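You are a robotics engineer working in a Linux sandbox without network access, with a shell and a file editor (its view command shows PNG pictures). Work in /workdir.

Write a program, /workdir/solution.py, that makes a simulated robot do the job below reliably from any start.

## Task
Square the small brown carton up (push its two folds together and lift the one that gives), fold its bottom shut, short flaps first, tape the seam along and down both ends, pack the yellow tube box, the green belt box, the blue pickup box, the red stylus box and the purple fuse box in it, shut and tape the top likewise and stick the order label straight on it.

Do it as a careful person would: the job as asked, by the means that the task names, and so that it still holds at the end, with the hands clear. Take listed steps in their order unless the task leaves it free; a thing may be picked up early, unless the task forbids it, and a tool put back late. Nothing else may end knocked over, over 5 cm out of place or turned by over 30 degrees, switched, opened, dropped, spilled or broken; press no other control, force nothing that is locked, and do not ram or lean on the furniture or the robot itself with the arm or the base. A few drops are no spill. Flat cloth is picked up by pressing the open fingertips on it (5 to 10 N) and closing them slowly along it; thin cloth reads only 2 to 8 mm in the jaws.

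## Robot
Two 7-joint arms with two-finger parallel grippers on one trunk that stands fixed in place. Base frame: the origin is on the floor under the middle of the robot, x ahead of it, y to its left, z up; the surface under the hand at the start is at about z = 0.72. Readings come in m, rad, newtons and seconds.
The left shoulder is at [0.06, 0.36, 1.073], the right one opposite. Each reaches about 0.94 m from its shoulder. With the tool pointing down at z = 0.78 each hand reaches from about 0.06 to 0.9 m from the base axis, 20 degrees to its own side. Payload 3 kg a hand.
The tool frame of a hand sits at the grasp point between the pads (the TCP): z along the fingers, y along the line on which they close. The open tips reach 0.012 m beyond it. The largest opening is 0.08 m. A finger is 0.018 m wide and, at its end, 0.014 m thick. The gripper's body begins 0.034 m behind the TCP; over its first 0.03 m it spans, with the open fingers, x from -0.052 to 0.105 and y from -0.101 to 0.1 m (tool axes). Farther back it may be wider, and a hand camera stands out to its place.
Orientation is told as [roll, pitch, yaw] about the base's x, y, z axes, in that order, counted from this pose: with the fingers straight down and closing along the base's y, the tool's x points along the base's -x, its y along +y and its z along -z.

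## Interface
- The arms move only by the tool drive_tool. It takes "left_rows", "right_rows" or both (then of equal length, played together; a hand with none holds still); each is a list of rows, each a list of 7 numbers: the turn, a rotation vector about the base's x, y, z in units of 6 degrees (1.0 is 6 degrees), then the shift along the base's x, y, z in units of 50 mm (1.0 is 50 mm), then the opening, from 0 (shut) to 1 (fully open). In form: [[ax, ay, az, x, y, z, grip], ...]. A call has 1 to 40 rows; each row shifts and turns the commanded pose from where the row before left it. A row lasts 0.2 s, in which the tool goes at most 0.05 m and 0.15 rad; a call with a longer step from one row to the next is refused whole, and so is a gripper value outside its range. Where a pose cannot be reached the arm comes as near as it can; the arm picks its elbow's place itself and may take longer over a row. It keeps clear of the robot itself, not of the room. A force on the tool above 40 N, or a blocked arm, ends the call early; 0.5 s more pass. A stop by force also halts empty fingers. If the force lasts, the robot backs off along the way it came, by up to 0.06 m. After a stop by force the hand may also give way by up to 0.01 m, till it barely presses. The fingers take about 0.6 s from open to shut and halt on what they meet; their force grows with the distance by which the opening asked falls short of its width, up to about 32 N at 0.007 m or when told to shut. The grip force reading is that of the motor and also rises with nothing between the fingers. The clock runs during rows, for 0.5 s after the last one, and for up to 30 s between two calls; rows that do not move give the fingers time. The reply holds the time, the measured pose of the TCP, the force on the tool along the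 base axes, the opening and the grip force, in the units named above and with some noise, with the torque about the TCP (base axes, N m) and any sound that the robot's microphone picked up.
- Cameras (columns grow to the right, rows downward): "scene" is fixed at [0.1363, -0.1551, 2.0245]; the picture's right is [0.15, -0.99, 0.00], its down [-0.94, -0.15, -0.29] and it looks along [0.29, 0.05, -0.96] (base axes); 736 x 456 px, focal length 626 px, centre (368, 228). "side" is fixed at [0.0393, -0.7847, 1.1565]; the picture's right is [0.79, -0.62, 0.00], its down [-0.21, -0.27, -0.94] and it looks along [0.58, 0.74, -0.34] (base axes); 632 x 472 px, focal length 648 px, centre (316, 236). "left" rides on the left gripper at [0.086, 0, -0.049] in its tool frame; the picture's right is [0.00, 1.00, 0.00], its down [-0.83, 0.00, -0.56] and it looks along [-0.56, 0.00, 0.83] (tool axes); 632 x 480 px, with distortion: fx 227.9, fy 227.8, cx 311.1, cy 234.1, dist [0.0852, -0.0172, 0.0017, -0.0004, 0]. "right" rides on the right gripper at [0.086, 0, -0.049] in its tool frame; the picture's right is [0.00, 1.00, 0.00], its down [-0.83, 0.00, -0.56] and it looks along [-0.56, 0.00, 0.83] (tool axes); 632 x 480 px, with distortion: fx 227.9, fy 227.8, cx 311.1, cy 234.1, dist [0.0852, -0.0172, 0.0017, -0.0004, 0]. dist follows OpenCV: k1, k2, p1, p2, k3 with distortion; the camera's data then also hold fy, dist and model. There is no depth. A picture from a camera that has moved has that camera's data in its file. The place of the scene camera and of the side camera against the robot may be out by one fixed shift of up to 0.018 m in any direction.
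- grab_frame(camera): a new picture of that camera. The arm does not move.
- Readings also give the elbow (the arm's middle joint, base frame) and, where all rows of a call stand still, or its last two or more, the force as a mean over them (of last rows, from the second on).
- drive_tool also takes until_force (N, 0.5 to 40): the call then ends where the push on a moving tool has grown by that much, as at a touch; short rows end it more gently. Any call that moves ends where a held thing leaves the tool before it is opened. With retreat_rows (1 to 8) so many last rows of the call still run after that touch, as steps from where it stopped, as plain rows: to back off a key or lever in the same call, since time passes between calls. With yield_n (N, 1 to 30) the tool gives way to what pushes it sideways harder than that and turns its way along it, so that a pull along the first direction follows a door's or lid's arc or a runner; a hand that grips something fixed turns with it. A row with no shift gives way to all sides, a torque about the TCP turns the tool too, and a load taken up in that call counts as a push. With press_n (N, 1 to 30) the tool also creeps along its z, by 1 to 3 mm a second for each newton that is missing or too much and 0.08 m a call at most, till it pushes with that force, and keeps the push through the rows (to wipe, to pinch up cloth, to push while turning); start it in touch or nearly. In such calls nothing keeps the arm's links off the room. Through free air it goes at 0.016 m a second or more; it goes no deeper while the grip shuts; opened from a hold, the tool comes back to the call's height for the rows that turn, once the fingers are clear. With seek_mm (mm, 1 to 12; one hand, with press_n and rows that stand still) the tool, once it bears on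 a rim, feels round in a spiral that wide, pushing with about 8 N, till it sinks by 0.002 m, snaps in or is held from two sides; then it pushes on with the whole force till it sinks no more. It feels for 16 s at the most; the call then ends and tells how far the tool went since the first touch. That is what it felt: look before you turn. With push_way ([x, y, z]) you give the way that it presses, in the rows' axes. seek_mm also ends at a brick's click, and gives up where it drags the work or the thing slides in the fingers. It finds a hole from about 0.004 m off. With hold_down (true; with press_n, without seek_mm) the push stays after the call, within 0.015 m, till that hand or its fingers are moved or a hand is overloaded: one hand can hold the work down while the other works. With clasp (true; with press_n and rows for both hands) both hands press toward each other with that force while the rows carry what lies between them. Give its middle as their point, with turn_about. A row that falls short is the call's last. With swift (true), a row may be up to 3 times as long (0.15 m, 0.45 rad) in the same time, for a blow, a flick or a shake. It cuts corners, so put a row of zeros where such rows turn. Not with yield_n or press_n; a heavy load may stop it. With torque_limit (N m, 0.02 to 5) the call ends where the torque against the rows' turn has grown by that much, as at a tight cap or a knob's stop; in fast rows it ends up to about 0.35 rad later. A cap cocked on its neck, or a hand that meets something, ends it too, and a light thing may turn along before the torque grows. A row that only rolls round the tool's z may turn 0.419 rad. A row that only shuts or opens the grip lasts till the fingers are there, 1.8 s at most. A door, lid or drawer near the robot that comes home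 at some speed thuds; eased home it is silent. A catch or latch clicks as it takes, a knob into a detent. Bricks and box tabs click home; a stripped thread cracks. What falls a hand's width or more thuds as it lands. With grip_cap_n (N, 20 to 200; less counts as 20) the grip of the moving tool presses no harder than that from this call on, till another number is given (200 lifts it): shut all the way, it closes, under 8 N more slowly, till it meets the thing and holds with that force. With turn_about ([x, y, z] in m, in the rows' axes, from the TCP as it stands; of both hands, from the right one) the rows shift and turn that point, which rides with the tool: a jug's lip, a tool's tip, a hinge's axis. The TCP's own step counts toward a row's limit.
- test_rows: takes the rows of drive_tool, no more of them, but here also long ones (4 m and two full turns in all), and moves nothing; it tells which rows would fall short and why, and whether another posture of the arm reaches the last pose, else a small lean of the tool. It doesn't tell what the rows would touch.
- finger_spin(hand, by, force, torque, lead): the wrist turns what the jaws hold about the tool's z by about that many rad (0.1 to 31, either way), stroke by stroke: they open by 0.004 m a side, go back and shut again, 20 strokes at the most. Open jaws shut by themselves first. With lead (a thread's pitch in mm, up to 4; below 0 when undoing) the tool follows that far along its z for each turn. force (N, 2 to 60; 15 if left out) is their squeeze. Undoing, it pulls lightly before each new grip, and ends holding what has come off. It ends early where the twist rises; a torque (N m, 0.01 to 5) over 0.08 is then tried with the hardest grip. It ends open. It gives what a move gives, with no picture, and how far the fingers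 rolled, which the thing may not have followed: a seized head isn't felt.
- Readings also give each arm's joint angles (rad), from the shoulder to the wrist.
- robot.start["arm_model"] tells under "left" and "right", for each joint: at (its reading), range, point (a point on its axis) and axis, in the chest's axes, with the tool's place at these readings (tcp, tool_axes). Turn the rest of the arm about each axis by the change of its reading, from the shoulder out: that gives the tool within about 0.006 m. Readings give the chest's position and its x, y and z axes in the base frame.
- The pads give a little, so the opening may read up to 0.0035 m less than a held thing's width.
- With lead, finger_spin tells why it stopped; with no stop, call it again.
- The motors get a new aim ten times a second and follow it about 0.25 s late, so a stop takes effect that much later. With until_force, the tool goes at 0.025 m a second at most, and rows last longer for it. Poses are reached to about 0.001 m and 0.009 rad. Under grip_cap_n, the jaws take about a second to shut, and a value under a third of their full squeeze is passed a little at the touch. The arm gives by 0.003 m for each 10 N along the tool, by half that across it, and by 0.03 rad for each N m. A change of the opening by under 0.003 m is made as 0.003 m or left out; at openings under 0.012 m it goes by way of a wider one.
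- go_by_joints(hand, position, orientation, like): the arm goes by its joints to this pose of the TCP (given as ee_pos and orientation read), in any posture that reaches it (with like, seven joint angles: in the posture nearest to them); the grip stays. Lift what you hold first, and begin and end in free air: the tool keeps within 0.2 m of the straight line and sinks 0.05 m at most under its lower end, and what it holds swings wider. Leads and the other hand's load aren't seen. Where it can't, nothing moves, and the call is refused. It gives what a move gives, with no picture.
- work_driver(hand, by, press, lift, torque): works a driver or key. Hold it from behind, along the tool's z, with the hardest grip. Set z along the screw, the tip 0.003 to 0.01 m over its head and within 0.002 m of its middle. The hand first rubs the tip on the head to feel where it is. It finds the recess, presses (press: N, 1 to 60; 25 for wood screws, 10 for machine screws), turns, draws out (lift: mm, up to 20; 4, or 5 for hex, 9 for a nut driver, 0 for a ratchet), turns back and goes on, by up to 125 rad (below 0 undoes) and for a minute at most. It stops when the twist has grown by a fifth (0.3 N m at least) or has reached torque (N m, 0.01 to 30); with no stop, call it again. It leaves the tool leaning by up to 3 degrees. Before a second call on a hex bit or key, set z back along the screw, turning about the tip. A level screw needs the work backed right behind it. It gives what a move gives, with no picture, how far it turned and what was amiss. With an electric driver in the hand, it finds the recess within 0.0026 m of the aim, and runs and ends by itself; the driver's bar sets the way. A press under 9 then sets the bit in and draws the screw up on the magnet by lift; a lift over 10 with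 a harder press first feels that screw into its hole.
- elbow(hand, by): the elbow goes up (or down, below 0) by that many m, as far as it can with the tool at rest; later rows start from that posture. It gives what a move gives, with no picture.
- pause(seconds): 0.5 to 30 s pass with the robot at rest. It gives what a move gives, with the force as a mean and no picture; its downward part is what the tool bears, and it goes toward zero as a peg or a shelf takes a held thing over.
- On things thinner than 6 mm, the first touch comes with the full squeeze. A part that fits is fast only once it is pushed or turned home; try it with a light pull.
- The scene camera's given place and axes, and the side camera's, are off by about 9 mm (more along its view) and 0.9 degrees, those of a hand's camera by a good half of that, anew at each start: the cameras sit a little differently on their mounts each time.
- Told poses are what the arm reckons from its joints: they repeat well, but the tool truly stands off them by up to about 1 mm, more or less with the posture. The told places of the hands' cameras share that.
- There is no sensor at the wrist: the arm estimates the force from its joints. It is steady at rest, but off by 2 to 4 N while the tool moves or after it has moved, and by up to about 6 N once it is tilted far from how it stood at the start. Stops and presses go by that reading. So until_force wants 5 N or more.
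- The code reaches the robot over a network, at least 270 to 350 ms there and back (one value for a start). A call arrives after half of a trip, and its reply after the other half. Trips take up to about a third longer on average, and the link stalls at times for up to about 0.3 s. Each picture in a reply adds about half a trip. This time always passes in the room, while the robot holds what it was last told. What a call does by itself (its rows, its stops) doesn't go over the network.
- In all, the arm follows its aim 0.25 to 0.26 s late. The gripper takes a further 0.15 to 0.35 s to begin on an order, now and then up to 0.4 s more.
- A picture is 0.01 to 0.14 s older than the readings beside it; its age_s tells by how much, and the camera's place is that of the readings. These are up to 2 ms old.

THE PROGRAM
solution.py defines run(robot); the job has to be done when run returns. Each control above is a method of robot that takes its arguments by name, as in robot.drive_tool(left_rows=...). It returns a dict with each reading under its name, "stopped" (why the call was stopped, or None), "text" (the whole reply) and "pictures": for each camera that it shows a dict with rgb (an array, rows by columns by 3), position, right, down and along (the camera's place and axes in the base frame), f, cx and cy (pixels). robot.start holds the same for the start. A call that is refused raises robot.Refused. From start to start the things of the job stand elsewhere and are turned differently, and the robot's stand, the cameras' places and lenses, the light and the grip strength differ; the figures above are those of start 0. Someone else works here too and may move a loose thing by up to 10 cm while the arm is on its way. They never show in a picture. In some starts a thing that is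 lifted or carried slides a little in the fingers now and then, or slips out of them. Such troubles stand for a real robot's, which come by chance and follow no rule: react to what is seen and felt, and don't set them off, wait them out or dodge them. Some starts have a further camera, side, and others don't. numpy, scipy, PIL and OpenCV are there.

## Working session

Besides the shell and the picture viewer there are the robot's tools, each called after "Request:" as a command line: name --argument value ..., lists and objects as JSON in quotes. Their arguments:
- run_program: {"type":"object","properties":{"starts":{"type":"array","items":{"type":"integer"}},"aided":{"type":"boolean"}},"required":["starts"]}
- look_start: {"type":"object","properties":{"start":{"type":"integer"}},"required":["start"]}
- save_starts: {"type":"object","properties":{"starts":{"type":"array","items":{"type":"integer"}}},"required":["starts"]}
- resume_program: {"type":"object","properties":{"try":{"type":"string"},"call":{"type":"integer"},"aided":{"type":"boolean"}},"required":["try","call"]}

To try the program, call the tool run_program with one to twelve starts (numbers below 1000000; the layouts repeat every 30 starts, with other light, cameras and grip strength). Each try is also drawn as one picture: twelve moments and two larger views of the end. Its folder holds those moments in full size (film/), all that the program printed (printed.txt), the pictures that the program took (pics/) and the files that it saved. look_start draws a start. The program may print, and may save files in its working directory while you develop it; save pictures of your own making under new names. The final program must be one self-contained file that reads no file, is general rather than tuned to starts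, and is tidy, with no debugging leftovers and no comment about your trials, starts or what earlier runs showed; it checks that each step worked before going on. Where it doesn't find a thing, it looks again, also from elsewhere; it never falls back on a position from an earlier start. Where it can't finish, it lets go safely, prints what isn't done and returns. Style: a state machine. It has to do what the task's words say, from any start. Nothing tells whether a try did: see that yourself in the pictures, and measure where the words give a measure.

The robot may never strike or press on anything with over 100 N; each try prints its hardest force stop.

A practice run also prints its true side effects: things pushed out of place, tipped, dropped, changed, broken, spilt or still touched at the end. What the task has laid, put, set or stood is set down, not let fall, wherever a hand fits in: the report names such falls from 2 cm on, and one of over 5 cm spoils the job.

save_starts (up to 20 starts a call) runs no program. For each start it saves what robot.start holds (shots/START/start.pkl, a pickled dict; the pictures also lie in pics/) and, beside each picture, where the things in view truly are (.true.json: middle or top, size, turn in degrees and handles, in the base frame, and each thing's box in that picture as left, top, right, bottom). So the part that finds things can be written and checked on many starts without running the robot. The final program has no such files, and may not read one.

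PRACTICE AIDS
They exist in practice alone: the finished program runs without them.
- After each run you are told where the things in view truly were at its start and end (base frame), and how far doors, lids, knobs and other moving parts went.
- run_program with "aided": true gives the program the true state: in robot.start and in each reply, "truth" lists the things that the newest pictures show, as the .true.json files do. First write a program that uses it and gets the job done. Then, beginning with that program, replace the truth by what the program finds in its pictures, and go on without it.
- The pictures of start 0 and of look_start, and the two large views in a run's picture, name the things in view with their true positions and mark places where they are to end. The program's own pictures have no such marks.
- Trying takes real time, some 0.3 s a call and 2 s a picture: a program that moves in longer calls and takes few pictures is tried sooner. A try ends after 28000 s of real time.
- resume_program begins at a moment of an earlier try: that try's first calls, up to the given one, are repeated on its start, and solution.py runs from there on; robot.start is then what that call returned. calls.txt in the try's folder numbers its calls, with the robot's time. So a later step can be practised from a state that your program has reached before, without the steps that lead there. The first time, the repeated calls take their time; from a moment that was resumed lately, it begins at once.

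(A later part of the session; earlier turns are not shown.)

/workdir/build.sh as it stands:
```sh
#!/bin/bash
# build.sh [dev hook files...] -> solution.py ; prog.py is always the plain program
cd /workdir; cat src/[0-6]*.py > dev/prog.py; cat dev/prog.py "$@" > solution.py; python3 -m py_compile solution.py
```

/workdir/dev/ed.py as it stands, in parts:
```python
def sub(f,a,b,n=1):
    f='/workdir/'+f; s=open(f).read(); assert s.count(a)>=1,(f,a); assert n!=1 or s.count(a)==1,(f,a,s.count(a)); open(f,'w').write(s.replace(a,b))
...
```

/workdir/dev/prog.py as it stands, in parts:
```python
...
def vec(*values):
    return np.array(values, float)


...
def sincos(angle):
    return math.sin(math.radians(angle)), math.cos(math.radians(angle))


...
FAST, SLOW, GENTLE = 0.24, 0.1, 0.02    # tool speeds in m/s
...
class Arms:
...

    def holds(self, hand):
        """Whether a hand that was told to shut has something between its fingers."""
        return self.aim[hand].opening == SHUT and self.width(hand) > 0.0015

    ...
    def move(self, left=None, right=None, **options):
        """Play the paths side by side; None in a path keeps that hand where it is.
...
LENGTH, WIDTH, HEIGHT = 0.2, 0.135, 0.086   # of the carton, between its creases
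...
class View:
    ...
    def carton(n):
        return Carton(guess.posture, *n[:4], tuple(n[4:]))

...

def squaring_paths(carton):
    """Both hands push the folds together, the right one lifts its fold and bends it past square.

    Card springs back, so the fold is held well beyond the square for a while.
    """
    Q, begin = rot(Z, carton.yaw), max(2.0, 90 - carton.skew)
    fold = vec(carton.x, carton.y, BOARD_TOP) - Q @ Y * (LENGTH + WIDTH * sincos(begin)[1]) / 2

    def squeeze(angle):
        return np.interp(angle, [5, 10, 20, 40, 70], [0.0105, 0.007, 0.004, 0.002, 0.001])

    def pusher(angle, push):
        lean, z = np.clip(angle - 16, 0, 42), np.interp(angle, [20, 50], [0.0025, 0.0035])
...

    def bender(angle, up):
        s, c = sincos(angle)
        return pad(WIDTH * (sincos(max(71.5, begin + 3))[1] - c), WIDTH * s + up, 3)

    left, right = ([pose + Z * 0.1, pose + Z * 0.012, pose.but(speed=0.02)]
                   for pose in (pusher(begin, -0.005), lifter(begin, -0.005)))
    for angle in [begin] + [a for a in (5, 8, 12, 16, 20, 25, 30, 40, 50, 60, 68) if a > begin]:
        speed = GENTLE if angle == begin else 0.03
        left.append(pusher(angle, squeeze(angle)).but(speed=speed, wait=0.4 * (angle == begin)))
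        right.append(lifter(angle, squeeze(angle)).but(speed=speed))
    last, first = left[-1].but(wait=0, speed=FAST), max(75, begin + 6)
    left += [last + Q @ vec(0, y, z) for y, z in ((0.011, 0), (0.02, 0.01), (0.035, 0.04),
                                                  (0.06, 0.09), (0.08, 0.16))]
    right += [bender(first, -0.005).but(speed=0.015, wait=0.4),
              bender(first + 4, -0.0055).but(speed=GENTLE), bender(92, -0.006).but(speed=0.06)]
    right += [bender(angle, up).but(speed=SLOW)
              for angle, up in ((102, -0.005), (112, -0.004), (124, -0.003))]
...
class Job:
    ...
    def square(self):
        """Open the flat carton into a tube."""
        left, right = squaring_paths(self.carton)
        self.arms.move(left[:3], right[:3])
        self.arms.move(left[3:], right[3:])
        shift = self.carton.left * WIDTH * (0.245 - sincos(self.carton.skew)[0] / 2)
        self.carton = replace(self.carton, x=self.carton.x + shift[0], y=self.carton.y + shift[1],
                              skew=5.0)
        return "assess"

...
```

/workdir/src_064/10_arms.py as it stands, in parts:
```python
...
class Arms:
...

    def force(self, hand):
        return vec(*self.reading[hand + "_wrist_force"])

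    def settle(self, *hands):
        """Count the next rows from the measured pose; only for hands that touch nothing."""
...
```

```bash
cd /workdir; cat dev/h_log.py; cat dev/h_t1.py; cat tools/l.sh; cat tools/s.sh; for r in runs/098_*; do echo == $r; cat $r/printed.txt | head -40 | cut -c1-170; done
```

```text
# ---- dev: logging, state saving, resuming
import pickle as _pk, base64 as _b64, time as _time
_LOG=open('log.txt','w'); _JOINTS=open('joints.txt','w'); _SAVED=[]; _GRABS=[]; _TRUTH={}
def log(*a): print(*a,file=_LOG,flush=True)
def _flat(o):
    if isinstance(o,(Block,Carton,Pose)): return (type(o).__name__,{k:_flat(v) for k,v in vars(o).items()})
    if isinstance(o,dict): return {k:_flat(v) for k,v in o.items()}
    return o
def _unflat(o):
    if isinstance(o,tuple) and len(o)==2 and o[0] in ('Block','Carton','Pose'): return globals()[o[0]](**{k:_unflat(v) for k,v in o[1].items()})
    if isinstance(o,dict): return {k:_unflat(v) for k,v in o.items()}
    return o
def _angles(T):
    o=[]
    for t in T:
        n=t['name']
        if n=='small brown carton': o.insert(0,f"C{t['centre']}y{t['yaw']:.0f}t{t['tilt']}")
        elif 'now' in t and 'carton' in n: o.append(''.join(w[0] for w in n.split()[3:])+f"{t['now']:.0f}")
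    return ' '.join(sorted(o)).replace(', ',',')
class Spy:
    def __init__(s,robot): s._r=robot; s.start=robot.start; s.Refused=robot.Refused; s.t=robot.start.get('t',0); s.n=0; s.job=None; s.state=''; s.grip=0; s.see(robot.start)
    def see(s,r):
        for t in r.get('truth',[]): _TRUTH[t['name']]=dict(t,seen=s.n)
    def __getattr__(s,name):
        f=getattr(s._r,name)
        def call(**k):
            s.n+=1
            try: r=f(**k)
            except s.Refused as e: log('  #%d'%s.n,name,'REFUSED',e); raise
            s.t=r.get('t',s.t); s.see(r); s.grip=max(s.grip,r.get('right_grasp_force',0))
            if name=='grab_frame':
                j=s.job; _GRABS.append(dict(n=s.n,cam=k['camera'],state=s.state,t=s.t,truth=dict(_TRUTH),carton=_flat(j.carton),aim=_flat(j.arms.aim),packed=[n for n in ITEMS if n not in j.boxes],done=set(j.done)))
                _pk.dump(_GRABS,open('grabs.pkl','wb'))
            elif name=='test_rows':
                if 'fall short' in r['text']: log('  #%d'%s.n,'test:',r['text'][:150].replace('\n',' '))
            else:
                extra=[l[:170] for l in r['text'].split('\n') if l.startswith('heard') or 'reach' in l]
                _JOINTS.write('%d %s %s %s %s %s\n'%(s.n,s.state,*[np.round(r[h+k],2).tolist() for k in ('_joint angles','_elbow') for h in HANDS])); _JOINTS.flush()
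                hs=[h for h in HANDS if h+'_rows' in k or k.get('hand')==h]
                log('  #%d t%.0f'%(s.n,s.t),name[:5],*[f"{h[0]}{r[h+'_ee_pos']}F{np.round(r[h+'_wrist_force']).astype(int).tolist()}w{r[h+'_gripper_width']}".replace(', ',',') for h in hs],r['stopped'] or '',*extra,_angles(r.get('truth',[])))
            return r
        return call
_KEEP=('board','carton','boxes','done','gun_home','gun_slide','strips','inspected')
def _traced(name):
    f=getattr(Job,name)
    def g(self):
        spy=self.arms.robot; spy.state=name
        _SAVED.append(dict(n=spy.n,t=spy.t,state=name,aim=_flat(self.arms.aim),eyes=_flat({k:v for k,v in vars(self.eyes).items() if k in('mounts','casts')}),truth=dict(_TRUTH),**{k:_pk.loads(_pk.dumps(_flat(getattr(self,k)))) for k in _KEEP}))
        _pk.dump(_SAVED,open('states.pkl','wb'))
        c=self.carton
        log('[%d] %s t=%.0f'%(len(_SAVED)-1,name,spy.t),c and '%s %.3f %.3f y%.1f s%.0f %s'%(c.posture,c.x,c.y,c.yaw,c.skew,np.round(c.flaps).astype(int)))
        if name==STOP_AT[0] and (STOP_AT[1] is None or c.posture==STOP_AT[1]): raise SystemExit
        try: return f(self)
        except Trouble as e:
            log('  TROUBLE',e); _TROUBLES.append(e)
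            if len(_TROUBLES)>MAX_TROUBLES:
                for cam in ('scene','left','right'): spy.grab_frame(camera=cam)
                print('stop at',name,e); raise SystemExit
            raise
    setattr(Job,name,g)
for _n in 'survey assess clear square stand fold_short fold_long tape inspect_tape tip_over set_upright spread pack label press_label inspect_label raise_flaps stow_gun pin inspect_flaps'.split():
    if hasattr(Job,_n): _traced(_n)
_move0=Arms.move
def _move(self,left=None,right=None,**o):
    r=_move0(self,left,right,**o); j=self.robot.job; out=[]
    for h,p in zip(HANDS,(left,right)):
        if p:
            m,a=self.pose(h),self.aim[h]; out.append(h[0]+'e'+str(np.round((m.p-a.p)*1000,1).tolist())+str(np.round(np.degrees(rotvec(m.R@a.R.T)),1).tolist()))
    if j.gun_slide is not None and right:
        m=self.pose('right'); c=j.carton; d=m.p+m.R@(ROLLER+j.gun_slide)-c.point(); g=_TRUTH.get('red tape gun')
        out.append('roller l%.1f n%.1f u%.1f'%(d@c.left*1000,d@c.near*1000,d[2]*1000))
        F=vec(*self.reading['right_wrist_force']); out.append('Fn%.1f Fz%.1f Tz%.2f'%(F@c.near,F[2],vec(*self.reading['right_ft_torque'])@m.R[:,2])); G=self.reading['right_grasp_force']
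        if g and g['seen']==self.robot.n: out.append('gun'+str(np.round((vec(*g['centre'])-m.p)@m.R*1000).astype(int).tolist()))
    log('  #%d ~'%self.robot.n,' '.join(out).replace(', ',','),'G%.0f'%self.reading['right_grasp_force'])
    return r
def _stepwise(self,left=None,right=None,**o):
    if self.robot.state not in STEPWISE or o: return _move(self,left,right,**o)
    for a,b in itertools.zip_longest(left or [],right or []):
        if a or b: _move(self,a and [a],b and [b])
Arms.move=_stepwise; STEPWISE=()
STOP_AT=(None,None); MAX_TROUBLES=0; _TROUBLES=[]; RESUME=None
def run(robot):
    spy=Spy(robot); j=spy.job=Job(spy); first='survey'
    if RESUME:
        S=_pk.loads(_b64.b64decode(RESUME)); first=S['state']; spy.n=S['n']; j.arms.aim=_unflat(S['aim']); vars(j.eyes).update(_unflat(S['eyes']))
        for k,v in S['truth'].items(): _TRUTH.setdefault(k,v)
        for k in _KEEP: setattr(j,k,_unflat(S[k]))
        j.strips=Counter(j.strips)
        for n in S.get('packed',[]): j.boxes.pop(n,None)
    try: j.run(first)
    except SystemExit: pass
    log('END t=%.0f grip %s'%(spy.t,spy.grip))

def _square(self):
    arms,carton=self.arms,self.carton; self.arms.robot.state='square'
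    L,R=squaring_paths(carton); arms.move(L[:3],R[:3]); y=carton.left
    def F(): return (vec(*arms.reading['left_wrist_force'])-vec(*arms.reading['right_wrist_force']))@y/2
    def lw():
        t={t['name']:t for t in arms.reading['truth']}
        w=[180-v['now'] if 'back' in k else v['now'] for k,v in t.items() if k.endswith('wall') and 'now' in v]
        return w[0] if w else -1, t.get('small brown carton',{}).get('tilt')
    F0=F(); out=['x%.2f F0 %.1f'%(carton.x,F0)]
    for push in (0.004,0.006,0.008,0.010,0.012,0.014,0.016):
        l,r=L[2]-y*(0.005+push),R[2]+y*(0.005+push)
        arms.move([l.but(speed=0.02,wait=0.4)],[r.but(speed=0.02,wait=0.4)]); f=F()
        arms.move([l.but(wait=0)],[(r+Z*0.009).but(speed=0.01,wait=0.2)]); a=lw()
        out.append('p%.0f F%.0f>%.0f %s'%(push*1000,f,F(),a))
        if a[0]>4.5 or f>31: break
        arms.move([l.but(wait=0),L[2].but(speed=0.04)],[r.but(speed=0.02),R[2].but(speed=0.04)])
    print(' | '.join(out)); raise SystemExit
Job.square=_square
#!/bin/bash
# l.sh RUN from to : compact log lines
python3 - "$@" <<'P'
import sys,re,glob
d=glob.glob('/workdir/runs/'+sys.argv[1]+'*')[0]; a,b=int(sys.argv[2]),int(sys.argv[3]); w=int(sys.argv[4]) if len(sys.argv)>4 else 230
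T=re.sub(r'\n  #\d+ ~',' |',open(d+'/log.txt').read()); n=0
for l in T.split('\n'):
    m=re.match(r'  #(\d+)',l)
    if m: n=int(m[1])
    if a<=n<=b:
        l=re.sub(r' [a-z]{2,3}-?\d+(?= |$)',lambda m:m[0] if re.match(r' ([bf][bt]f|[lr][bt]f)',m[0]) and len(sys.argv)>5 else '',l); l=re.sub(r'[lr]e\[[^]]*\]\[[^]]*\] ?','',l); l=l.replace('0.','.').replace(' drive','').replace('  ',' ')
        print(l[:w])
P
#!/bin/bash
for d in /workdir/runs/$1*; do echo "== ${d##*/}"; grep -v '^  #' $d/log.txt | grep -v '\] assess' | cut -c1-${2:-130}; done
== runs/098_start1005
x0.53 F0 0.7 | p4 F9>7 (2.0, 1) | p6 F14>13 (2.0, 2) | p8 F16>16 (5.7, 0)
== runs/098_start2011
x0.64 F0 -1.7 | p4 F8>8 (2.0, 2) | p6 F11>11 (2.0, 2) | p8 F15>14 (5.7, 0)
== runs/098_start3006
x0.63 F0 -0.2 | p4 F8>7 (2.0, 1) | p6 F11>10 (2.0, 2) | p8 F13>14 (2.0, 2) | p10 F17>16 (2.0, 2) | p12 F20>20 (6.1, 0)
== runs/098_start3020
x0.48 F0 -1.3 | p4 F11>10 (2.0, 1) | p6 F14>14 (2.0, 1) | p8 F18>19 (5.8, 0)
== runs/098_start3025
x0.44 F0 -1.4 | p4 F8>8 (2.0, 1) | p6 F14>12 (2.0, 2) | p8 F16>16 (5.8, 0)
```

```bash
cd /workdir; cat dev/ed.py; cat > /tmp/e1.py <<'EOF'
exec(open('dev/ed.py').read())
sub(P,'''def squaring_paths(carton):
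    """Both hands push the folds together, the right one lifts its fold and bends it past square.

    Card springs back, so the fold is held well beyond the square for a while.
    """''','''def squaring_paths(carton, first_push):
    """Both hands push the folds together, the right one lifts its fold and bends it past square.

    A flat carton opens only under a firm push and a slow lift; else it rises like a plank. Card
    springs back, so the fold is held well beyond the square for a while.
    """''')
sub(P,'''        return np.interp(angle, [5, 10, 20, 40, 70], [0.0105, 0.007, 0.004, 0.002, 0.001])''',
'''        return np.interp(angle, [8, 12, 20, 40, 70], [first_push, 0.007, 0.004, 0.002, 0.001])''')
sub(P,'''        speed = GENTLE if angle == begin else 0.03
''','''        speed = GENTLE if angle == begin else 0.01 if angle < 10 else 0.03
''')
sub(J,'''        left, right = squaring_paths(self.carton)
        self.arms.move(left[:3], right[:3])
        self.arms.move(left[3:], right[3:])
        shift = self.carton.left * WIDTH * (0.245 - sincos(self.carton.skew)[0] / 2)
        self.carton = replace(self.carton, x=self.carton.x + shift[0], y=self.carton.y + shift[1],
                              skew=5.0)
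''','''        arms, carton, push = self.arms, self.carton, 0.01
        left, right = squaring_paths(carton, push)
        arms.move(left[:3], right[:3])
        if carton.skew > 82:    # the arms give the more, the farther they reach
            arms.move(left[3:4], right[3:4])
            squeeze = (arms.force("left") - arms.force("right")) @ carton.left / 2
            left, right = squaring_paths(carton, push * 25 / np.clip(squeeze, 14, 31))
        arms.move(left[3:], right[3:])
        shift = carton.left * WIDTH * (0.245 - sincos(carton.skew)[0] / 2)
        self.carton = replace(carton, x=carton.x + shift[0], y=carton.y + shift[1], skew=5.0)
''')
sub(A,'''    def holds(self, hand):''','''    def force(self, hand):
        return vec(*self.reading[hand + "_wrist_force"])

    def holds(self, hand):''')
EOF
python3 /tmp/e1.py; cat > dev/h_o2.py <<'EOF'

STOP_AT=('stand',None); MAX_TROUBLES=0
EOF
./build.sh dev/h_log.py dev/h_o2.py
```

```text
def sub(f,a,b,n=1):
    f='/workdir/'+f; s=open(f).read(); assert s.count(a)>=1,(f,a); assert n!=1 or s.count(a)==1,(f,a,s.count(a)); open(f,'w').write(s.replace(a,b))
def between(f,a,b,new):
    f='/workdir/'+f; s=open(f).read(); i=s.index(a); j=s.index(b,i) if b else len(s); open(f,'w').write(s[:i]+new+s[j:])
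E,J,P,A,T,G='src/30_eyes.py','src/60_job.py','src/50_paths.py','src/10_arms.py','src/20_things.py','src/40_grasps.py'
```

Request:
run_program --starts '[3006,3028,2011,1022,1025,2012,2004,1014]' --aided true

```text
start 3006: the program ran to its end; ended at 51 s after 15 calls; force stops 1, the hardest at 40 N; side effects: jb carton board is still touched; sc carton is still touched; sc carton right is still touched; sc carton back is still touched; sc carton left is still touched; picture: runs/099_start3006/film.png
truly, at the start (base frame, m): small brown carton middle [0.635, -0.082, 0.732], turned -90.0 degrees; yellow tube box middle [0.854, 0.085, 0.742], turned 112.0 degrees; small brown carton inside top [0.598, -0.083, 0.801], turned -90.0 degrees; green belt box middle [0.705, 0.105, 0.741], turned -90.0 degrees; blue pickup box middle [0.819, 0.2, 0.745], turned 20.0 degrees; red stylus box middle [0.62, 0.07, 0.743], turned -90.0 degrees; purple fuse box middle [0.554, 0.093, 0.741], turned 40.0 degrees; order label middle [0.723, -0.408, 0.805], turned -90.0 degrees; small brown carton back bottom flap middle [0.557, -0.217, 0.74], turned to 0.0 degrees (shut 90.0, open 0.0); small brown carton back wall middle [0.635, -0.217, 0.74], turned to 178.0 degrees (shut 90.0, open 0.0); small brown carton front bottom flap middle [0.557, -0.082, 0.732], turned to 0.0 degrees (shut 90.0, open 0.0); packing job board middle [0.66, -0.2, 0.725], turned -90.0 degrees; small brown carton left bottom flap middle [0.561, -0.05, 0.738], turned to 0.0 degrees (shut 90.0, open 0.0); small brown carton back top flap middle [0.713, -0.217, 0.74], turned to 0.0 degrees (shut 90.0, open 0.0); small brown carton left wall middle [0.635, -0.05, 0.738], turned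 to 2.0 degrees (shut 90.0, open 0.0); small brown carton front top flap middle [0.713, -0.082, 0.732], turned to 0.0 degrees (shut 90.0, open 0.0)
truly, at the end (base frame, m): small brown carton middle [0.639, -0.129, 0.735], turned -91.0 degrees; yellow tube box middle [0.854, 0.085, 0.742], turned 112.0 degrees; small brown carton inside top [0.601, -0.13, 0.805], turned -91.0 degrees; green belt box middle [0.705, 0.105, 0.741], turned -90.0 degrees; blue pickup box middle [0.819, 0.2, 0.745], turned 20.0 degrees; red stylus box middle [0.62, 0.07, 0.743], turned -90.0 degrees; purple fuse box middle [0.554, 0.093, 0.741], turned 40.0 degrees; order label middle [0.723, -0.408, 0.805], turned -90.0 degrees; small brown carton back wall middle [0.637, -0.223, 0.835], turned to 133.4 degrees (shut 90.0, open 0.0); small brown carton left wall middle [0.639, -0.075, 0.789], turned to 46.6 degrees (shut 90.0, open 0.0); small brown carton back bottom flap middle [0.559, -0.222, 0.835], turned to 0.0 degrees (shut 90.0, open 0.0); small brown carton right bottom flap middle [0.563, -0.276, 0.781], turned to -0.0 degrees (shut 90.0, open 0.0); small brown carton left bottom flap middle [0.565, -0.074, 0.789], turned to 0.0 degrees (shut 90.0, open 0.0); small brown carton left top flap middle [0.713, -0.076, 0.789], turned to -0.0 degrees (shut 90.0, open 0.0); small brown carton back top flap middle [0.715, -0.224, 0.836], turned to 0.0 degrees (shut 90.0, open 0.0); small brown carton front bottom flap middle [0.561, -0.128, 0.735], turned to 0.0 degrees (shut 90.0, open 0.0)
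truly, parts that move: small brown carton back bottom flap turns from 90 (shut) to 0 (open) degrees: 0 at the start, 0 to 0 on the way, 0 at the end; small brown carton back wall turns from 90 (shut) to 0 (open) degrees: 178 at the start, 133.4 to 178 on the way, 133.4 at the end; small brown carton front bottom flap turns from 90 (shut) to 0 (open) degrees: 0 at the start, 0 to 0 on the way, 0 at the end; small brown carton left bottom flap turns from 90 (shut) to 0 (open) degrees: 0 at the start, 0 to 0 on the way, 0 at the end; small brown carton back top flap turns from 90 (shut) to 0 (open) degrees: 0 at the start, 0 to 0 on the way, 0 at the end; small brown carton left wall turns from 90 (shut) to 0 (open) degrees: 2 at the start, 2 to 46.6 on the way, 46.6 at the end; small brown carton front top flap turns from 90 (shut) to 0 (open) degrees: 0 at the start, 0 to 0 on the way, 0 at the end; small brown carton left top flap turns from 90 (shut) to 0 (open) degrees: 0 at the start, 0 to 0 on the way, -0 at the end
stop at square stopped in row 29 (left hand): the force on the tool passed its limit at 40 N (the readings are from after the stop); the commanded pose is now the measured one

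start 3028: the program ran to its end; ended at 96 s after 34 calls; force stops 0; side effects: none; picture: runs/099_start3028/film.png
truly, at the start (base frame, m): small brown carton middle [0.635, -0.032, 0.732], turned -90.0 degrees; yellow tube box middle [0.785, 0.155, 0.747], turned -90.0 degrees; small brown carton inside top [0.598, -0.033, 0.801], turned -90.0 degrees; green belt box middle [0.863, 0.125, 0.736], turned -25.0 degrees; blue pickup box middle [0.507, 0.206, 0.747], turned 81.0 degrees; red stylus box middle [0.8, -0.042, 0.743], turned -170.0 degrees; purple fuse box middle [0.533, 0.119, 0.741], turned -109.0 degrees; order label middle [0.723, -0.358, 0.805], turned -90.0 degrees; small brown carton back bottom flap middle [0.557, -0.167, 0.74], turned to 0.0 degrees (shut 90.0, open 0.0); small brown carton back wall middle [0.635, -0.167, 0.74], turned to 178.0 degrees (shut 90.0, open 0.0); packing job board middle [0.66, -0.15, 0.725], turned -90.0 degrees; small brown carton back top flap middle [0.713, -0.167, 0.74], turned to 0.0 degrees (shut 90.0, open 0.0); small brown carton front bottom flap middle [0.557, -0.032, 0.732], turned to 0.0 degrees (shut 90.0, open 0.0); label feeder middle [0.761, -0.358, 0.767], turned -90.0 degrees; red tape gun middle [0.661, -0.485, 0.759], turned 180.0 degrees; small brown carton left wall middle [0.635, 0.0, 0.738], turned to 2.0 degrees (shut 90.0, open 0.0)
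truly, at the end (base frame, m): small brown carton middle [0.635, -0.12, 0.732], turned -90.0 degrees; yellow tube box middle [0.785, 0.155, 0.747], turned -90.0 degrees; small brown carton inside top [0.598, -0.12, 0.801], turned -90.0 degrees; green belt box middle [0.863, 0.125, 0.736], turned -25.0 degrees; blue pickup box middle [0.507, 0.206, 0.747], turned 81.0 degrees; red stylus box middle [0.731, 0.307, 0.733], turned -90.0 degrees; purple fuse box middle [0.533, 0.119, 0.741], turned -110.0 degrees; order label middle [0.723, -0.358, 0.805], turned -90.0 degrees; small brown carton back wall middle [0.635, -0.129, 0.87], turned to 93.8 degrees (shut 90.0, open 0.0); small brown carton back bottom flap middle [0.557, -0.128, 0.87], turned to 0.0 degrees (shut 90.0, open 0.0); small brown carton back top flap middle [0.713, -0.129, 0.87], turned to 0.0 degrees (shut 90.0, open 0.0); small brown carton left wall middle [0.636, -0.022, 0.801], turned to 86.2 degrees (shut 90.0, open 0.0); small brown carton right wall middle [0.634, -0.226, 0.801], turned to 86.2 degrees (shut 90.0, open 0.0); small brown carton left bottom flap middle [0.562, -0.022, 0.801], turned to 0.0 degrees (shut 90.0, open 0.0); small brown carton left top flap middle [0.709, -0.023, 0.801], turned to 0.0 degrees (shut 90.0, open 0.0); small brown carton right bottom flap middle [0.561, -0.226, 0.801], turned to -0.0 degrees (shut 90.0, open 0.0)
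truly, parts that move: small brown carton back bottom flap turns from 90 (shut) to 0 (open) degrees: 0 at the start, 0 to 0 on the way, 0 at the end; small brown carton back wall turns from 90 (shut) to 0 (open) degrees: 178 at the start, 46.4 to 178 on the way, 93.8 at the end; small brown carton back top flap turns from 90 (shut) to 0 (open) degrees: 0 at the start, 0 to 0 on the way, 0 at the end; small brown carton front bottom flap turns from 90 (shut) to 0 (open) degrees: 0 at the start, 0 to 0.1 on the way, 0.1 at the end; small brown carton left wall turns from 90 (shut) to 0 (open) degrees: 2 at the start, 2 to 133.6 on the way, 86.2 at the end; small brown carton left bottom flap turns from 90 (shut) to 0 (open) degrees: 0 at the start, 0 to 0 on the way, 0 at the end; small brown carton left top flap turns from 90 (shut) to 0 (open) degrees: 0 at the start, 0 to 0 on the way, 0 at the end; small brown carton front top flap turns from 90 (shut) to 0 (open) degrees: 0 at the start, 0 to 0 on the way, 0 at the end

start 2011: the program ran to its end; ended at 89 s after 26 calls; force stops 0; side effects: none; picture: runs/099_start2011/film.png
truly, at the start (base frame, m): small brown carton middle [0.635, 0.118, 0.732], turned -90.0 degrees; yellow tube box middle [0.857, 0.286, 0.742], turned 63.0 degrees; small brown carton inside top [0.598, 0.117, 0.801], turned -90.0 degrees; green belt box middle [0.705, 0.305, 0.741], turned -90.0 degrees; blue pickup box middle [0.538, 0.398, 0.745], turned 97.0 degrees; red stylus box middle [0.62, 0.27, 0.743], turned -90.0 degrees; purple fuse box middle [0.562, 0.3, 0.741], turned -116.0 degrees; order label middle [0.723, -0.208, 0.805], turned -90.0 degrees; small brown carton back wall middle [0.635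, -0.017, 0.74], turned to 178.0 degrees (shut 90.0, open 0.0); small brown carton back bottom flap middle [0.557, -0.017, 0.74], turned to 0.0 degrees (shut 90.0, open 0.0); small brown carton right bottom flap middle [0.561, -0.05, 0.734], turned to -0.0 degrees (shut 90.0, open 0.0); small brown carton back top flap middle [0.713, -0.017, 0.74], turned to 0.0 degrees (shut 90.0, open 0.0); packing job board middle [0.66, 0.0, 0.725], turned -90.0 degrees; small brown carton front bottom flap middle [0.557, 0.118, 0.732], turned to 0.0 degrees (shut 90.0, open 0.0); small brown carton left wall middle [0.635, 0.15, 0.738], turned to 2.0 degrees (shut 90.0, open 0.0); small brown carton left bottom flap middle [0.561, 0.15, 0.738], turned to 0.0 degrees (shut 90.0, open 0.0)
truly, at the end (base frame, m): small brown carton middle [0.639, -0.008, 0.732], turned -90.0 degrees; yellow tube box middle [0.857, 0.286, 0.742], turned 64.0 degrees; small brown carton inside top [0.602, -0.009, 0.801], turned -90.0 degrees; green belt box middle [0.705, 0.305, 0.741], turned -90.0 degrees; blue pickup box middle [0.538, 0.398, 0.745], turned 97.0 degrees; red stylus box middle [0.62, 0.27, 0.743], turned -90.0 degrees; purple fuse box middle [0.562, 0.3, 0.741], turned -116.0 degrees; order label middle [0.723, -0.208, 0.805], turned -90.0 degrees; small brown carton back wall middle [0.639, -0.013, 0.87], turned to 92.1 degrees (shut 90.0, open 0.0); small brown carton back bottom flap middle [0.561, -0.014, 0.87], turned to 0.0 degrees (shut 90.0, open 0.0); small brown carton back top flap middle [0.717, -0.013, 0.87], turned to 0.0 degrees (shut 90.0, open 0.0); small brown carton left wall middle [0.638, 0.091, 0.801], turned to 87.9 degrees (shut 90.0, open 0.0); small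 brown carton right wall middle [0.64, -0.113, 0.801], turned to 87.9 degrees (shut 90.0, open 0.0); small brown carton left bottom flap middle [0.565, 0.09, 0.801], turned to 0.0 degrees (shut 90.0, open 0.0); small brown carton left top flap middle [0.712, 0.092, 0.801], turned to 0.0 degrees (shut 90.0, open 0.0); small brown carton right top flap middle [0.713, -0.112, 0.801], turned to 0.3 degrees (shut 90.0, open 0.0)
truly, parts that move: small brown carton back wall turns from 90 (shut) to 0 (open) degrees: 178 at the start, 45 to 178 on the way, 92.1 at the end; small brown carton back bottom flap turns from 90 (shut) to 0 (open) degrees: 0 at the start, 0 to 0 on the way, 0 at the end; small brown carton right bottom flap turns from 90 (shut) to 0 (open) degrees: -0 at the start, -0 to -0 on the way, 0 at the end; small brown carton back top flap turns from 90 (shut) to 0 (open) degrees: 0 at the start, 0 to 0 on the way, 0 at the end; small brown carton front bottom flap turns from 90 (shut) to 0 (open) degrees: 0 at the start, 0 to 0.1 on the way, 0.1 at the end; small brown carton left wall turns from 90 (shut) to 0 (open) degrees: 2 at the start, 2 to 135 on the way, 87.9 at the end; small brown carton left bottom flap turns from 90 (shut) to 0 (open) degrees: 0 at the start, 0 to 0 on the way, 0 at the end; small brown carton left top flap turns from 90 (shut) to 0 (open) degrees: 0 at the start, 0 to 0 on the way, 0 at the end

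start 1022: the program ran to its end; ended at 91 s after 35 calls; force stops 0; side effects: none; picture: runs/099_start1022/film.png
truly, at the start (base frame, m): small brown carton middle [0.635, 0.068, 0.732], turned -90.0 degrees; yellow tube box middle [0.785, 0.255, 0.747], turned -90.0 degrees; small brown carton inside top [0.598, 0.067, 0.801], turned -90.0 degrees; green belt box middle [0.705, 0.255, 0.741], turned -90.0 degrees; blue pickup box middle [0.698, 0.353, 0.744], turned -65.0 degrees; red stylus box middle [0.774, 0.062, 0.743], turned -176.0 degrees; purple fuse box middle [0.539, 0.242, 0.741], turned -132.0 degrees; order label middle [0.723, -0.258, 0.805], turned -90.0 degrees; small brown carton right bottom flap middle [0.561, -0.1, 0.734], turned to -0.0 degrees (shut 90.0, open 0.0); small brown carton back bottom flap middle [0.557, -0.067, 0.74], turned to 0.0 degrees (shut 90.0, open 0.0); small brown carton back wall middle [0.635, -0.067, 0.74], turned to 178.0 degrees (shut 90.0, open 0.0); packing job board middle [0.66, -0.05, 0.725], turned -90.0 degrees; small brown carton back top flap middle [0.713, -0.067, 0.74], turned to 0.0 degrees (shut 90.0, open 0.0); small brown carton left bottom flap middle [0.561, 0.1, 0.738], turned to 0.0 degrees (shut 90.0, open 0.0); red tape gun middle [0.661, -0.385, 0.759], turned 180.0 degrees; label feeder middle [0.761, -0.258, 0.767], turned -90.0 degrees
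truly, at the end (base frame, m): small brown carton middle [0.635, -0.018, 0.732], turned -90.0 degrees; yellow tube box middle [0.785, 0.255, 0.747], turned -90.0 degrees; small brown carton inside top [0.598, -0.018, 0.801], turned -90.0 degrees; green belt box middle [0.705, 0.255, 0.741], turned -90.0 degrees; blue pickup box middle [0.698, 0.353, 0.744], turned -65.0 degrees; red stylus box middle [0.774, 0.41, 0.733], turned 90.0 degrees; purple fuse box middle [0.539, 0.242, 0.741], turned -132.0 degrees; order label middle [0.723, -0.258, 0.805], turned -90.0 degrees; small brown carton back wall middle [0.635, -0.028, 0.87], turned to 94.2 degrees (shut 90.0, open 0.0); small brown carton back bottom flap middle [0.557, -0.028, 0.87], turned to 0.0 degrees (shut 90.0, open 0.0); small brown carton back top flap middle [0.712, -0.028, 0.87], turned to 0.0 degrees (shut 90.0, open 0.0); small brown carton left wall middle [0.635, 0.079, 0.801], turned to 85.8 degrees (shut 90.0, open 0.0); small brown carton right wall middle [0.634, -0.125, 0.801], turned to 85.8 degrees (shut 90.0, open 0.0); small brown carton left bottom flap middle [0.561, 0.079, 0.801], turned to 0.0 degrees (shut 90.0, open 0.0); small brown carton left top flap middle [0.709, 0.078, 0.801], turned to 0.0 degrees (shut 90.0, open 0.0); small brown carton right top flap middle [0.708, -0.125, 0.801], turned to -0.0 degrees (shut 90.0, open 0.0)
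truly, parts that move: small brown carton right bottom flap turns from 90 (shut) to 0 (open) degrees: -0 at the start, -0 to -0 on the way, -0 at the end; small brown carton back bottom flap turns from 90 (shut) to 0 (open) degrees: 0 at the start, 0 to 0 on the way, 0 at the end; small brown carton back wall turns from 90 (shut) to 0 (open) degrees: 178 at the start, 46.8 to 178 on the way, 94.2 at the end; small brown carton back top flap turns from 90 (shut) to 0 (open) degrees: 0 at the start, 0 to 0 on the way, 0 at the end; small brown carton left bottom flap turns from 90 (shut) to 0 (open) degrees: 0 at the start, 0 to 0 on the way, 0 at the end; small brown carton front bottom flap turns from 90 (shut) to 0 (open) degrees: 0 at the start, 0 to 0 on the way, 0 at the end; small brown carton left wall turns from 90 (shut) to 0 (open) degrees: 2 at the start, 2 to 133.2 on the way, 85.8 at the end; small brown carton left top flap turns from 90 (shut) to 0 (open) degrees: 0 at the start, 0 to 0 on the way, 0 at the end

start 1025: the program ran to its end; ended at 112 s after 39 calls; force stops 1, the hardest at 40 N; side effects: sc stylus is still touched; picture: runs/099_start1025/film.png
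truly, at the start (base frame, m): small brown carton middle [0.635, 0.018, 0.732], turned -90.0 degrees; yellow tube box middle [0.79, 0.027, 0.747], turned 74.0 degrees; small brown carton inside top [0.598, 0.017, 0.801], turned -90.0 degrees; green belt box middle [0.705, 0.205, 0.741], turned -90.0 degrees; blue pickup box middle [0.62, 0.25, 0.747], turned -90.0 degrees; red stylus box middle [0.62, 0.17, 0.743], turned -90.0 degrees; purple fuse box middle [0.54, 0.205, 0.741], turned -90.0 degrees; order label middle [0.723, -0.308, 0.805], turned -90.0 degrees; small brown carton right bottom flap middle [0.561, -0.15, 0.734], turned to -0.0 degrees (shut 90.0, open 0.0); small brown carton back wall middle [0.635, -0.117, 0.74], turned to 178.0 degrees (shut 90.0, open 0.0); small brown carton back bottom flap middle [0.557, -0.117, 0.74], turned to 0.0 degrees (shut 90.0, open 0.0); label feeder middle [0.761, -0.308, 0.767], turned -90.0 degrees; small brown carton back top flap middle [0.713, -0.117, 0.74], turned to 0.0 degrees (shut 90.0, open 0.0); packing job board middle [0.66, -0.1, 0.725], turned -90.0 degrees; red tape gun middle [0.661, -0.435, 0.759], turned 180.0 degrees; small brown carton front bottom flap middle [0.557, 0.018, 0.732], turned to 0.0 degrees (shut 90.0, open 0.0)
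truly, at the end (base frame, m): small brown carton middle [0.637, 0.03, 0.732], turned -91.0 degrees; yellow tube box middle [0.772, 0.36, 0.737], turned 90.0 degrees; small brown carton inside top [0.6, 0.031, 0.801], turned -91.0 degrees; green belt box middle [0.705, 0.205, 0.741], turned -90.0 degrees; blue pickup box middle [0.62, 0.25, 0.747], turned -90.0 degrees; red stylus box middle [0.619, 0.17, 0.743], turned -90.0 degrees; purple fuse box middle [0.54, 0.205, 0.741], turned -90.0 degrees; order label middle [0.723, -0.308, 0.805], turned -90.0 degrees; small brown carton left wall middle [0.638, 0.071, 0.766], turned to 26.6 degrees (shut 90.0, open 0.0); small brown carton back wall middle [0.635, -0.09, 0.796], turned to 153.4 degrees (shut 90.0, open 0.0); small brown carton right bottom flap middle [0.561, -0.13, 0.762], turned to -0.0 degrees (shut 90.0, open 0.0); small brown carton back bottom flap middle [0.558, -0.089, 0.796], turned to 0.0 degrees (shut 90.0, open 0.0); small brown carton left top flap middle [0.712, 0.07, 0.766], turned to 0.0 degrees (shut 90.0, open 0.0); small brown carton left bottom flap middle [0.564, 0.072, 0.766], turned to 0.0 degrees (shut 90.0, open 0.0); small brown carton back top flap middle [0.713, -0.092, 0.796], turned to 0.0 degrees (shut 90.0, open 0.0); packing job board middle [0.66, -0.1, 0.725], turned -90.0 degrees
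truly, parts that move: small brown carton right bottom flap turns from 90 (shut) to 0 (open) degrees: -0 at the start, -0 to -0 on the way, -0 at the end; small brown carton back wall turns from 90 (shut) to 0 (open) degrees: 178 at the start, 109.6 to 178 on the way, 153.4 at the end; small brown carton back bottom flap turns from 90 (shut) to 0 (open) degrees: 0 at the start, 0 to 0 on the way, 0 at the end; small brown carton back top flap turns from 90 (shut) to 0 (open) degrees: 0 at the start, 0 to 0 on the way, 0 at the end; small brown carton front bottom flap turns from 90 (shut) to 0 (open) degrees: 0 at the start, 0 to 0 on the way, 0 at the end; small brown carton left bottom flap turns from 90 (shut) to 0 (open) degrees: 0 at the start, 0 to 0 on the way, 0 at the end; small brown carton left wall turns from 90 (shut) to 0 (open) degrees: 2 at the start, 2 to 70.4 on the way, 26.6 at the end; small brown carton left top flap turns from 90 (shut) to 0 (open) degrees: 0 at the start, 0 to 0 on the way, 0 at the end
stop at square stopped in row 26 (left hand): the force on the tool passed its limit at 40 N (the readings are from after the stop); the commanded pose is now the measured one

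start 2012: the program ran to its end; ended at 98 s after 35 calls; force stops 0; side effects: none; picture: runs/099_start2012/film.png
truly, at the start (base frame, m): small brown carton middle [0.635, 0.068, 0.732], turned -90.0 degrees; yellow tube box middle [0.785, 0.255, 0.747], turned -90.0 degrees; small brown carton inside top [0.598, 0.067, 0.801], turned -90.0 degrees; green belt box middle [0.705, 0.255, 0.741], turned -90.0 degrees; blue pickup box middle [0.698, 0.353, 0.744], turned -65.0 degrees; red stylus box middle [0.774, 0.062, 0.743], turned -176.0 degrees; purple fuse box middle [0.539, 0.242, 0.741], turned -132.0 degrees; order label middle [0.723, -0.258, 0.805], turned -90.0 degrees; label feeder middle [0.761, -0.258, 0.767], turned -90.0 degrees; small brown carton right wall middle [0.635, -0.1, 0.734], turned to 2.0 degrees (shut 90.0, open 0.0); small brown carton back wall middle [0.635, -0.067, 0.74], turned to 178.0 degrees (shut 90.0, open 0.0); small brown carton right top flap middle [0.709, -0.1, 0.734], turned to -0.0 degrees (shut 90.0, open 0.0); small brown carton back top flap middle [0.713, -0.067, 0.74], turned to 0.0 degrees (shut 90.0, open 0.0); small brown carton right bottom flap middle [0.561, -0.1, 0.734], turned to -0.0 degrees (shut 90.0, open 0.0); small brown carton back bottom flap middle [0.557, -0.067, 0.74], turned to 0.0 degrees (shut 90.0, open 0.0); packing job board middle [0.66, -0.05, 0.725], turned -90.0 degrees
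truly, at the end (base frame, m): small brown carton middle [0.638, -0.019, 0.732], turned -90.0 degrees; yellow tube box middle [0.785, 0.255, 0.747], turned -90.0 degrees; small brown carton inside top [0.601, -0.018, 0.801], turned -90.0 degrees; green belt box middle [0.705, 0.255, 0.741], turned -90.0 degrees; blue pickup box middle [0.698, 0.353, 0.744], turned -65.0 degrees; red stylus box middle [0.773, 0.412, 0.733], turned 90.0 degrees; purple fuse box middle [0.539, 0.242, 0.741], turned -132.0 degrees; order label middle [0.723, -0.258, 0.805], turned -90.0 degrees; small brown carton back wall middle [0.638, -0.03, 0.87], turned to 94.7 degrees (shut 90.0, open 0.0); small brown carton back bottom flap middle [0.56, -0.029, 0.87], turned to 0.0 degrees (shut 90.0, open 0.0); small brown carton back top flap middle [0.715, -0.03, 0.87], turned to 0.0 degrees (shut 90.0, open 0.0); small brown carton left wall middle [0.638, 0.078, 0.801], turned to 85.3 degrees (shut 90.0, open 0.0); small brown carton right wall middle [0.637, -0.126, 0.801], turned to 85.3 degrees (shut 90.0, open 0.0); small brown carton left bottom flap middle [0.565, 0.078, 0.801], turned to 0.0 degrees (shut 90.0, open 0.0); small brown carton left top flap middle [0.712, 0.077, 0.801], turned to 0.0 degrees (shut 90.0, open 0.0); small brown carton right top flap middle [0.711, -0.126, 0.801], turned to -0.0 degrees (shut 90.0, open 0.0)
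truly, parts that move: small brown carton right wall turns from 90 (shut) to 0 (open) degrees: 2 at the start, 2 to 129.1 on the way, 85.3 at the end; small brown carton back wall turns from 90 (shut) to 0 (open) degrees: 178 at the start, 50.9 to 178 on the way, 94.7 at the end; small brown carton right top flap turns from 90 (shut) to 0 (open) degrees: -0 at the start, -0 to -0 on the way, -0 at the end; small brown carton back top flap turns from 90 (shut) to 0 (open) degrees: 0 at the start, 0 to 0 on the way, 0 at the end; small brown carton right bottom flap turns from 90 (shut) to 0 (open) degrees: -0 at the start, -0 to -0 on the way, -0 at the end; small brown carton back bottom flap turns from 90 (shut) to 0 (open) degrees: 0 at the start, 0 to 0 on the way, 0 at the end; small brown carton left bottom flap turns from 90 (shut) to 0 (open) degrees: 0 at the start, 0 to 0 on the way, 0 at the end; small brown carton front bottom flap turns from 90 (shut) to 0 (open) degrees: 0 at the start, 0 to 0.3 on the way, 0.3 at the end

start 2004: the program ran to its end; ended at 108 s after 34 calls; force stops 0; side effects: none; picture: runs/099_start2004/film.png
truly, at the start (base frame, m): small brown carton middle [0.635, 0.018, 0.732], turned -90.0 degrees; yellow tube box middle [0.785, 0.205, 0.747], turned -90.0 degrees; small brown carton inside top [0.598, 0.017, 0.801], turned -90.0 degrees; green belt box middle [0.705, 0.205, 0.741], turned -90.0 degrees; blue pickup box middle [0.807, 0.302, 0.744], turned 14.0 degrees; red stylus box middle [0.777, 0.012, 0.743], turned 10.0 degrees; purple fuse box middle [0.564, 0.176, 0.741], turned -50.0 degrees; order label middle [0.723, -0.308, 0.805], turned -90.0 degrees; label feeder middle [0.761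, -0.308, 0.767], turned -90.0 degrees; small brown carton right bottom flap middle [0.561, -0.15, 0.734], turned to -0.0 degrees (shut 90.0, open 0.0); small brown carton back wall middle [0.635, -0.117, 0.74], turned to 178.0 degrees (shut 90.0, open 0.0); small brown carton back bottom flap middle [0.557, -0.117, 0.74], turned to 0.0 degrees (shut 90.0, open 0.0); red tape gun middle [0.661, -0.435, 0.759], turned 180.0 degrees; small brown carton back top flap middle [0.713, -0.117, 0.74], turned to 0.0 degrees (shut 90.0, open 0.0); packing job board middle [0.66, -0.1, 0.725], turned -90.0 degrees; small brown carton left bottom flap middle [0.561, 0.05, 0.738], turned to 0.0 degrees (shut 90.0, open 0.0)
truly, at the end (base frame, m): small brown carton middle [0.636, -0.069, 0.732], turned -90.0 degrees; yellow tube box middle [0.785, 0.205, 0.747], turned -90.0 degrees; small brown carton inside top [0.599, -0.069, 0.801], turned -90.0 degrees; green belt box middle [0.705, 0.205, 0.741], turned -90.0 degrees; blue pickup box middle [0.807, 0.302, 0.744], turned 14.0 degrees; red stylus box middle [0.729, 0.36, 0.733], turned 90.0 degrees; purple fuse box middle [0.564, 0.176, 0.741], turned -50.0 degrees; order label middle [0.723, -0.308, 0.805], turned -90.0 degrees; small brown carton back wall middle [0.636, -0.079, 0.87], turned to 94.5 degrees (shut 90.0, open 0.0); small brown carton back bottom flap middle [0.559, -0.079, 0.87], turned to 0.0 degrees (shut 90.0, open 0.0); small brown carton back top flap middle [0.714, -0.08, 0.87], turned to 0.0 degrees (shut 90.0, open 0.0); small brown carton left wall middle [0.637, 0.028, 0.801], turned to 85.5 degrees (shut 90.0, open 0.0); small brown carton right wall middle [0.636, -0.176, 0.801], turned to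 85.5 degrees (shut 90.0, open 0.0); small brown carton left bottom flap middle [0.563, 0.028, 0.801], turned to 0.0 degrees (shut 90.0, open 0.0); small brown carton left top flap middle [0.711, 0.027, 0.801], turned to 0.0 degrees (shut 90.0, open 0.0); small brown carton right bottom flap middle [0.562, -0.175, 0.801], turned to -0.0 degrees (shut 90.0, open 0.0)
truly, parts that move: small brown carton right bottom flap turns from 90 (shut) to 0 (open) degrees: -0 at the start, -0 to -0 on the way, -0 at the end; small brown carton back wall turns from 90 (shut) to 0 (open) degrees: 178 at the start, 55.5 to 178 on the way, 94.5 at the end; small brown carton back bottom flap turns from 90 (shut) to 0 (open) degrees: 0 at the start, 0 to 0 on the way, 0 at the end; small brown carton back top flap turns from 90 (shut) to 0 (open) degrees: 0 at the start, 0 to 0 on the way, 0 at the end; small brown carton left bottom flap turns from 90 (shut) to 0 (open) degrees: 0 at the start, 0 to 0 on the way, 0 at the end; small brown carton front bottom flap turns from 90 (shut) to 0 (open) degrees: 0 at the start, 0 to 0.2 on the way, 0.2 at the end; small brown carton left wall turns from 90 (shut) to 0 (open) degrees: 2 at the start, 2 to 124.5 on the way, 85.5 at the end; small brown carton left top flap turns from 90 (shut) to 0 (open) degrees: 0 at the start, 0 to 0 on the way, 0 at the end

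start 1014: the program ran to its end; ended at 103 s after 35 calls; force stops 0; side effects: none; picture: runs/099_start1014/film.png
truly, at the start (base frame, m): small brown carton middle [0.635, 0.018, 0.732], turned -90.0 degrees; yellow tube box middle [0.785, 0.205, 0.747], turned -90.0 degrees; small brown carton inside top [0.598, 0.017, 0.801], turned -90.0 degrees; green belt box middle [0.705, 0.205, 0.741], turned -90.0 degrees; blue pickup box middle [0.807, 0.302, 0.744], turned 14.0 degrees; red stylus box middle [0.777, 0.012, 0.743], turned 10.0 degrees; purple fuse box middle [0.564, 0.176, 0.741], turned -50.0 degrees; order label middle [0.723, -0.308, 0.805], turned -90.0 degrees; small brown carton right bottom flap middle [0.561, -0.15, 0.734], turned to -0.0 degrees (shut 90.0, open 0.0); small brown carton back bottom flap middle [0.557, -0.117, 0.74], turned to 0.0 degrees (shut 90.0, open 0.0); small brown carton back wall middle [0.635, -0.117, 0.74], turned to 178.0 degrees (shut 90.0, open 0.0); label feeder middle [0.761, -0.308, 0.767], turned -90.0 degrees; red tape gun middle [0.661, -0.435, 0.759], turned 180.0 degrees; small brown carton back top flap middle [0.713, -0.117, 0.74], turned to 0.0 degrees (shut 90.0, open 0.0); packing job board middle [0.66, -0.1, 0.725], turned -90.0 degrees; small brown carton front bottom flap middle [0.557, 0.018, 0.732], turned to 0.0 degrees (shut 90.0, open 0.0)
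truly, at the end (base frame, m): small brown carton middle [0.637, -0.069, 0.732], turned -91.0 degrees; yellow tube box middle [0.785, 0.205, 0.747], turned -90.0 degrees; small brown carton inside top [0.6, -0.068, 0.801], turned -91.0 degrees; green belt box middle [0.705, 0.205, 0.741], turned -90.0 degrees; blue pickup box middle [0.807, 0.302, 0.744], turned 14.0 degrees; red stylus box middle [0.732, 0.357, 0.733], turned 90.0 degrees; purple fuse box middle [0.564, 0.176, 0.741], turned -50.0 degrees; order label middle [0.723, -0.308, 0.805], turned -90.0 degrees; small brown carton back wall middle [0.637, -0.081, 0.87], turned to 95.4 degrees (shut 90.0, open 0.0); small brown carton back bottom flap middle [0.559, -0.08, 0.87], turned to 0.0 degrees (shut 90.0, open 0.0); small brown carton back top flap middle [0.714, -0.082, 0.87], turned to 0.0 degrees (shut 90.0, open 0.0); small brown carton left wall middle [0.638, 0.027, 0.801], turned to 84.6 degrees (shut 90.0, open 0.0); small brown carton right wall middle [0.635, -0.177, 0.801], turned to 84.6 degrees (shut 90.0, open 0.0); small brown carton left bottom flap middle [0.565, 0.028, 0.801], turned to 0.0 degrees (shut 90.0, open 0.0); small brown carton left top flap middle [0.712, 0.026, 0.801], turned to 0.0 degrees (shut 90.0, open 0.0); small brown carton right top flap middle [0.709, -0.178, 0.801], turned to -0.0 degrees (shut 90.0, open 0.0)
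truly, parts that move: small brown carton right bottom flap turns from 90 (shut) to 0 (open) degrees: -0 at the start, -0 to -0 on the way, -0 at the end; small brown carton back bottom flap turns from 90 (shut) to 0 (open) degrees: 0 at the start, 0 to 0 on the way, 0 at the end; small brown carton back wall turns from 90 (shut) to 0 (open) degrees: 178 at the start, 51.4 to 178 on the way, 95.4 at the end; small brown carton back top flap turns from 90 (shut) to 0 (open) degrees: 0 at the start, 0 to 0 on the way, 0 at the end; small brown carton front bottom flap turns from 90 (shut) to 0 (open) degrees: 0 at the start, 0 to 0.1 on the way, 0.1 at the end; small brown carton left bottom flap turns from 90 (shut) to 0 (open) degrees: 0 at the start, 0 to 0 on the way, 0 at the end; small brown carton left wall turns from 90 (shut) to 0 (open) degrees: 2 at the start, 2 to 128.6 on the way, 84.6 at the end; small brown carton left top flap turns from 90 (shut) to 0 (open) degrees: 0 at the start, 0 to 0 on the way, 0 at the end
```

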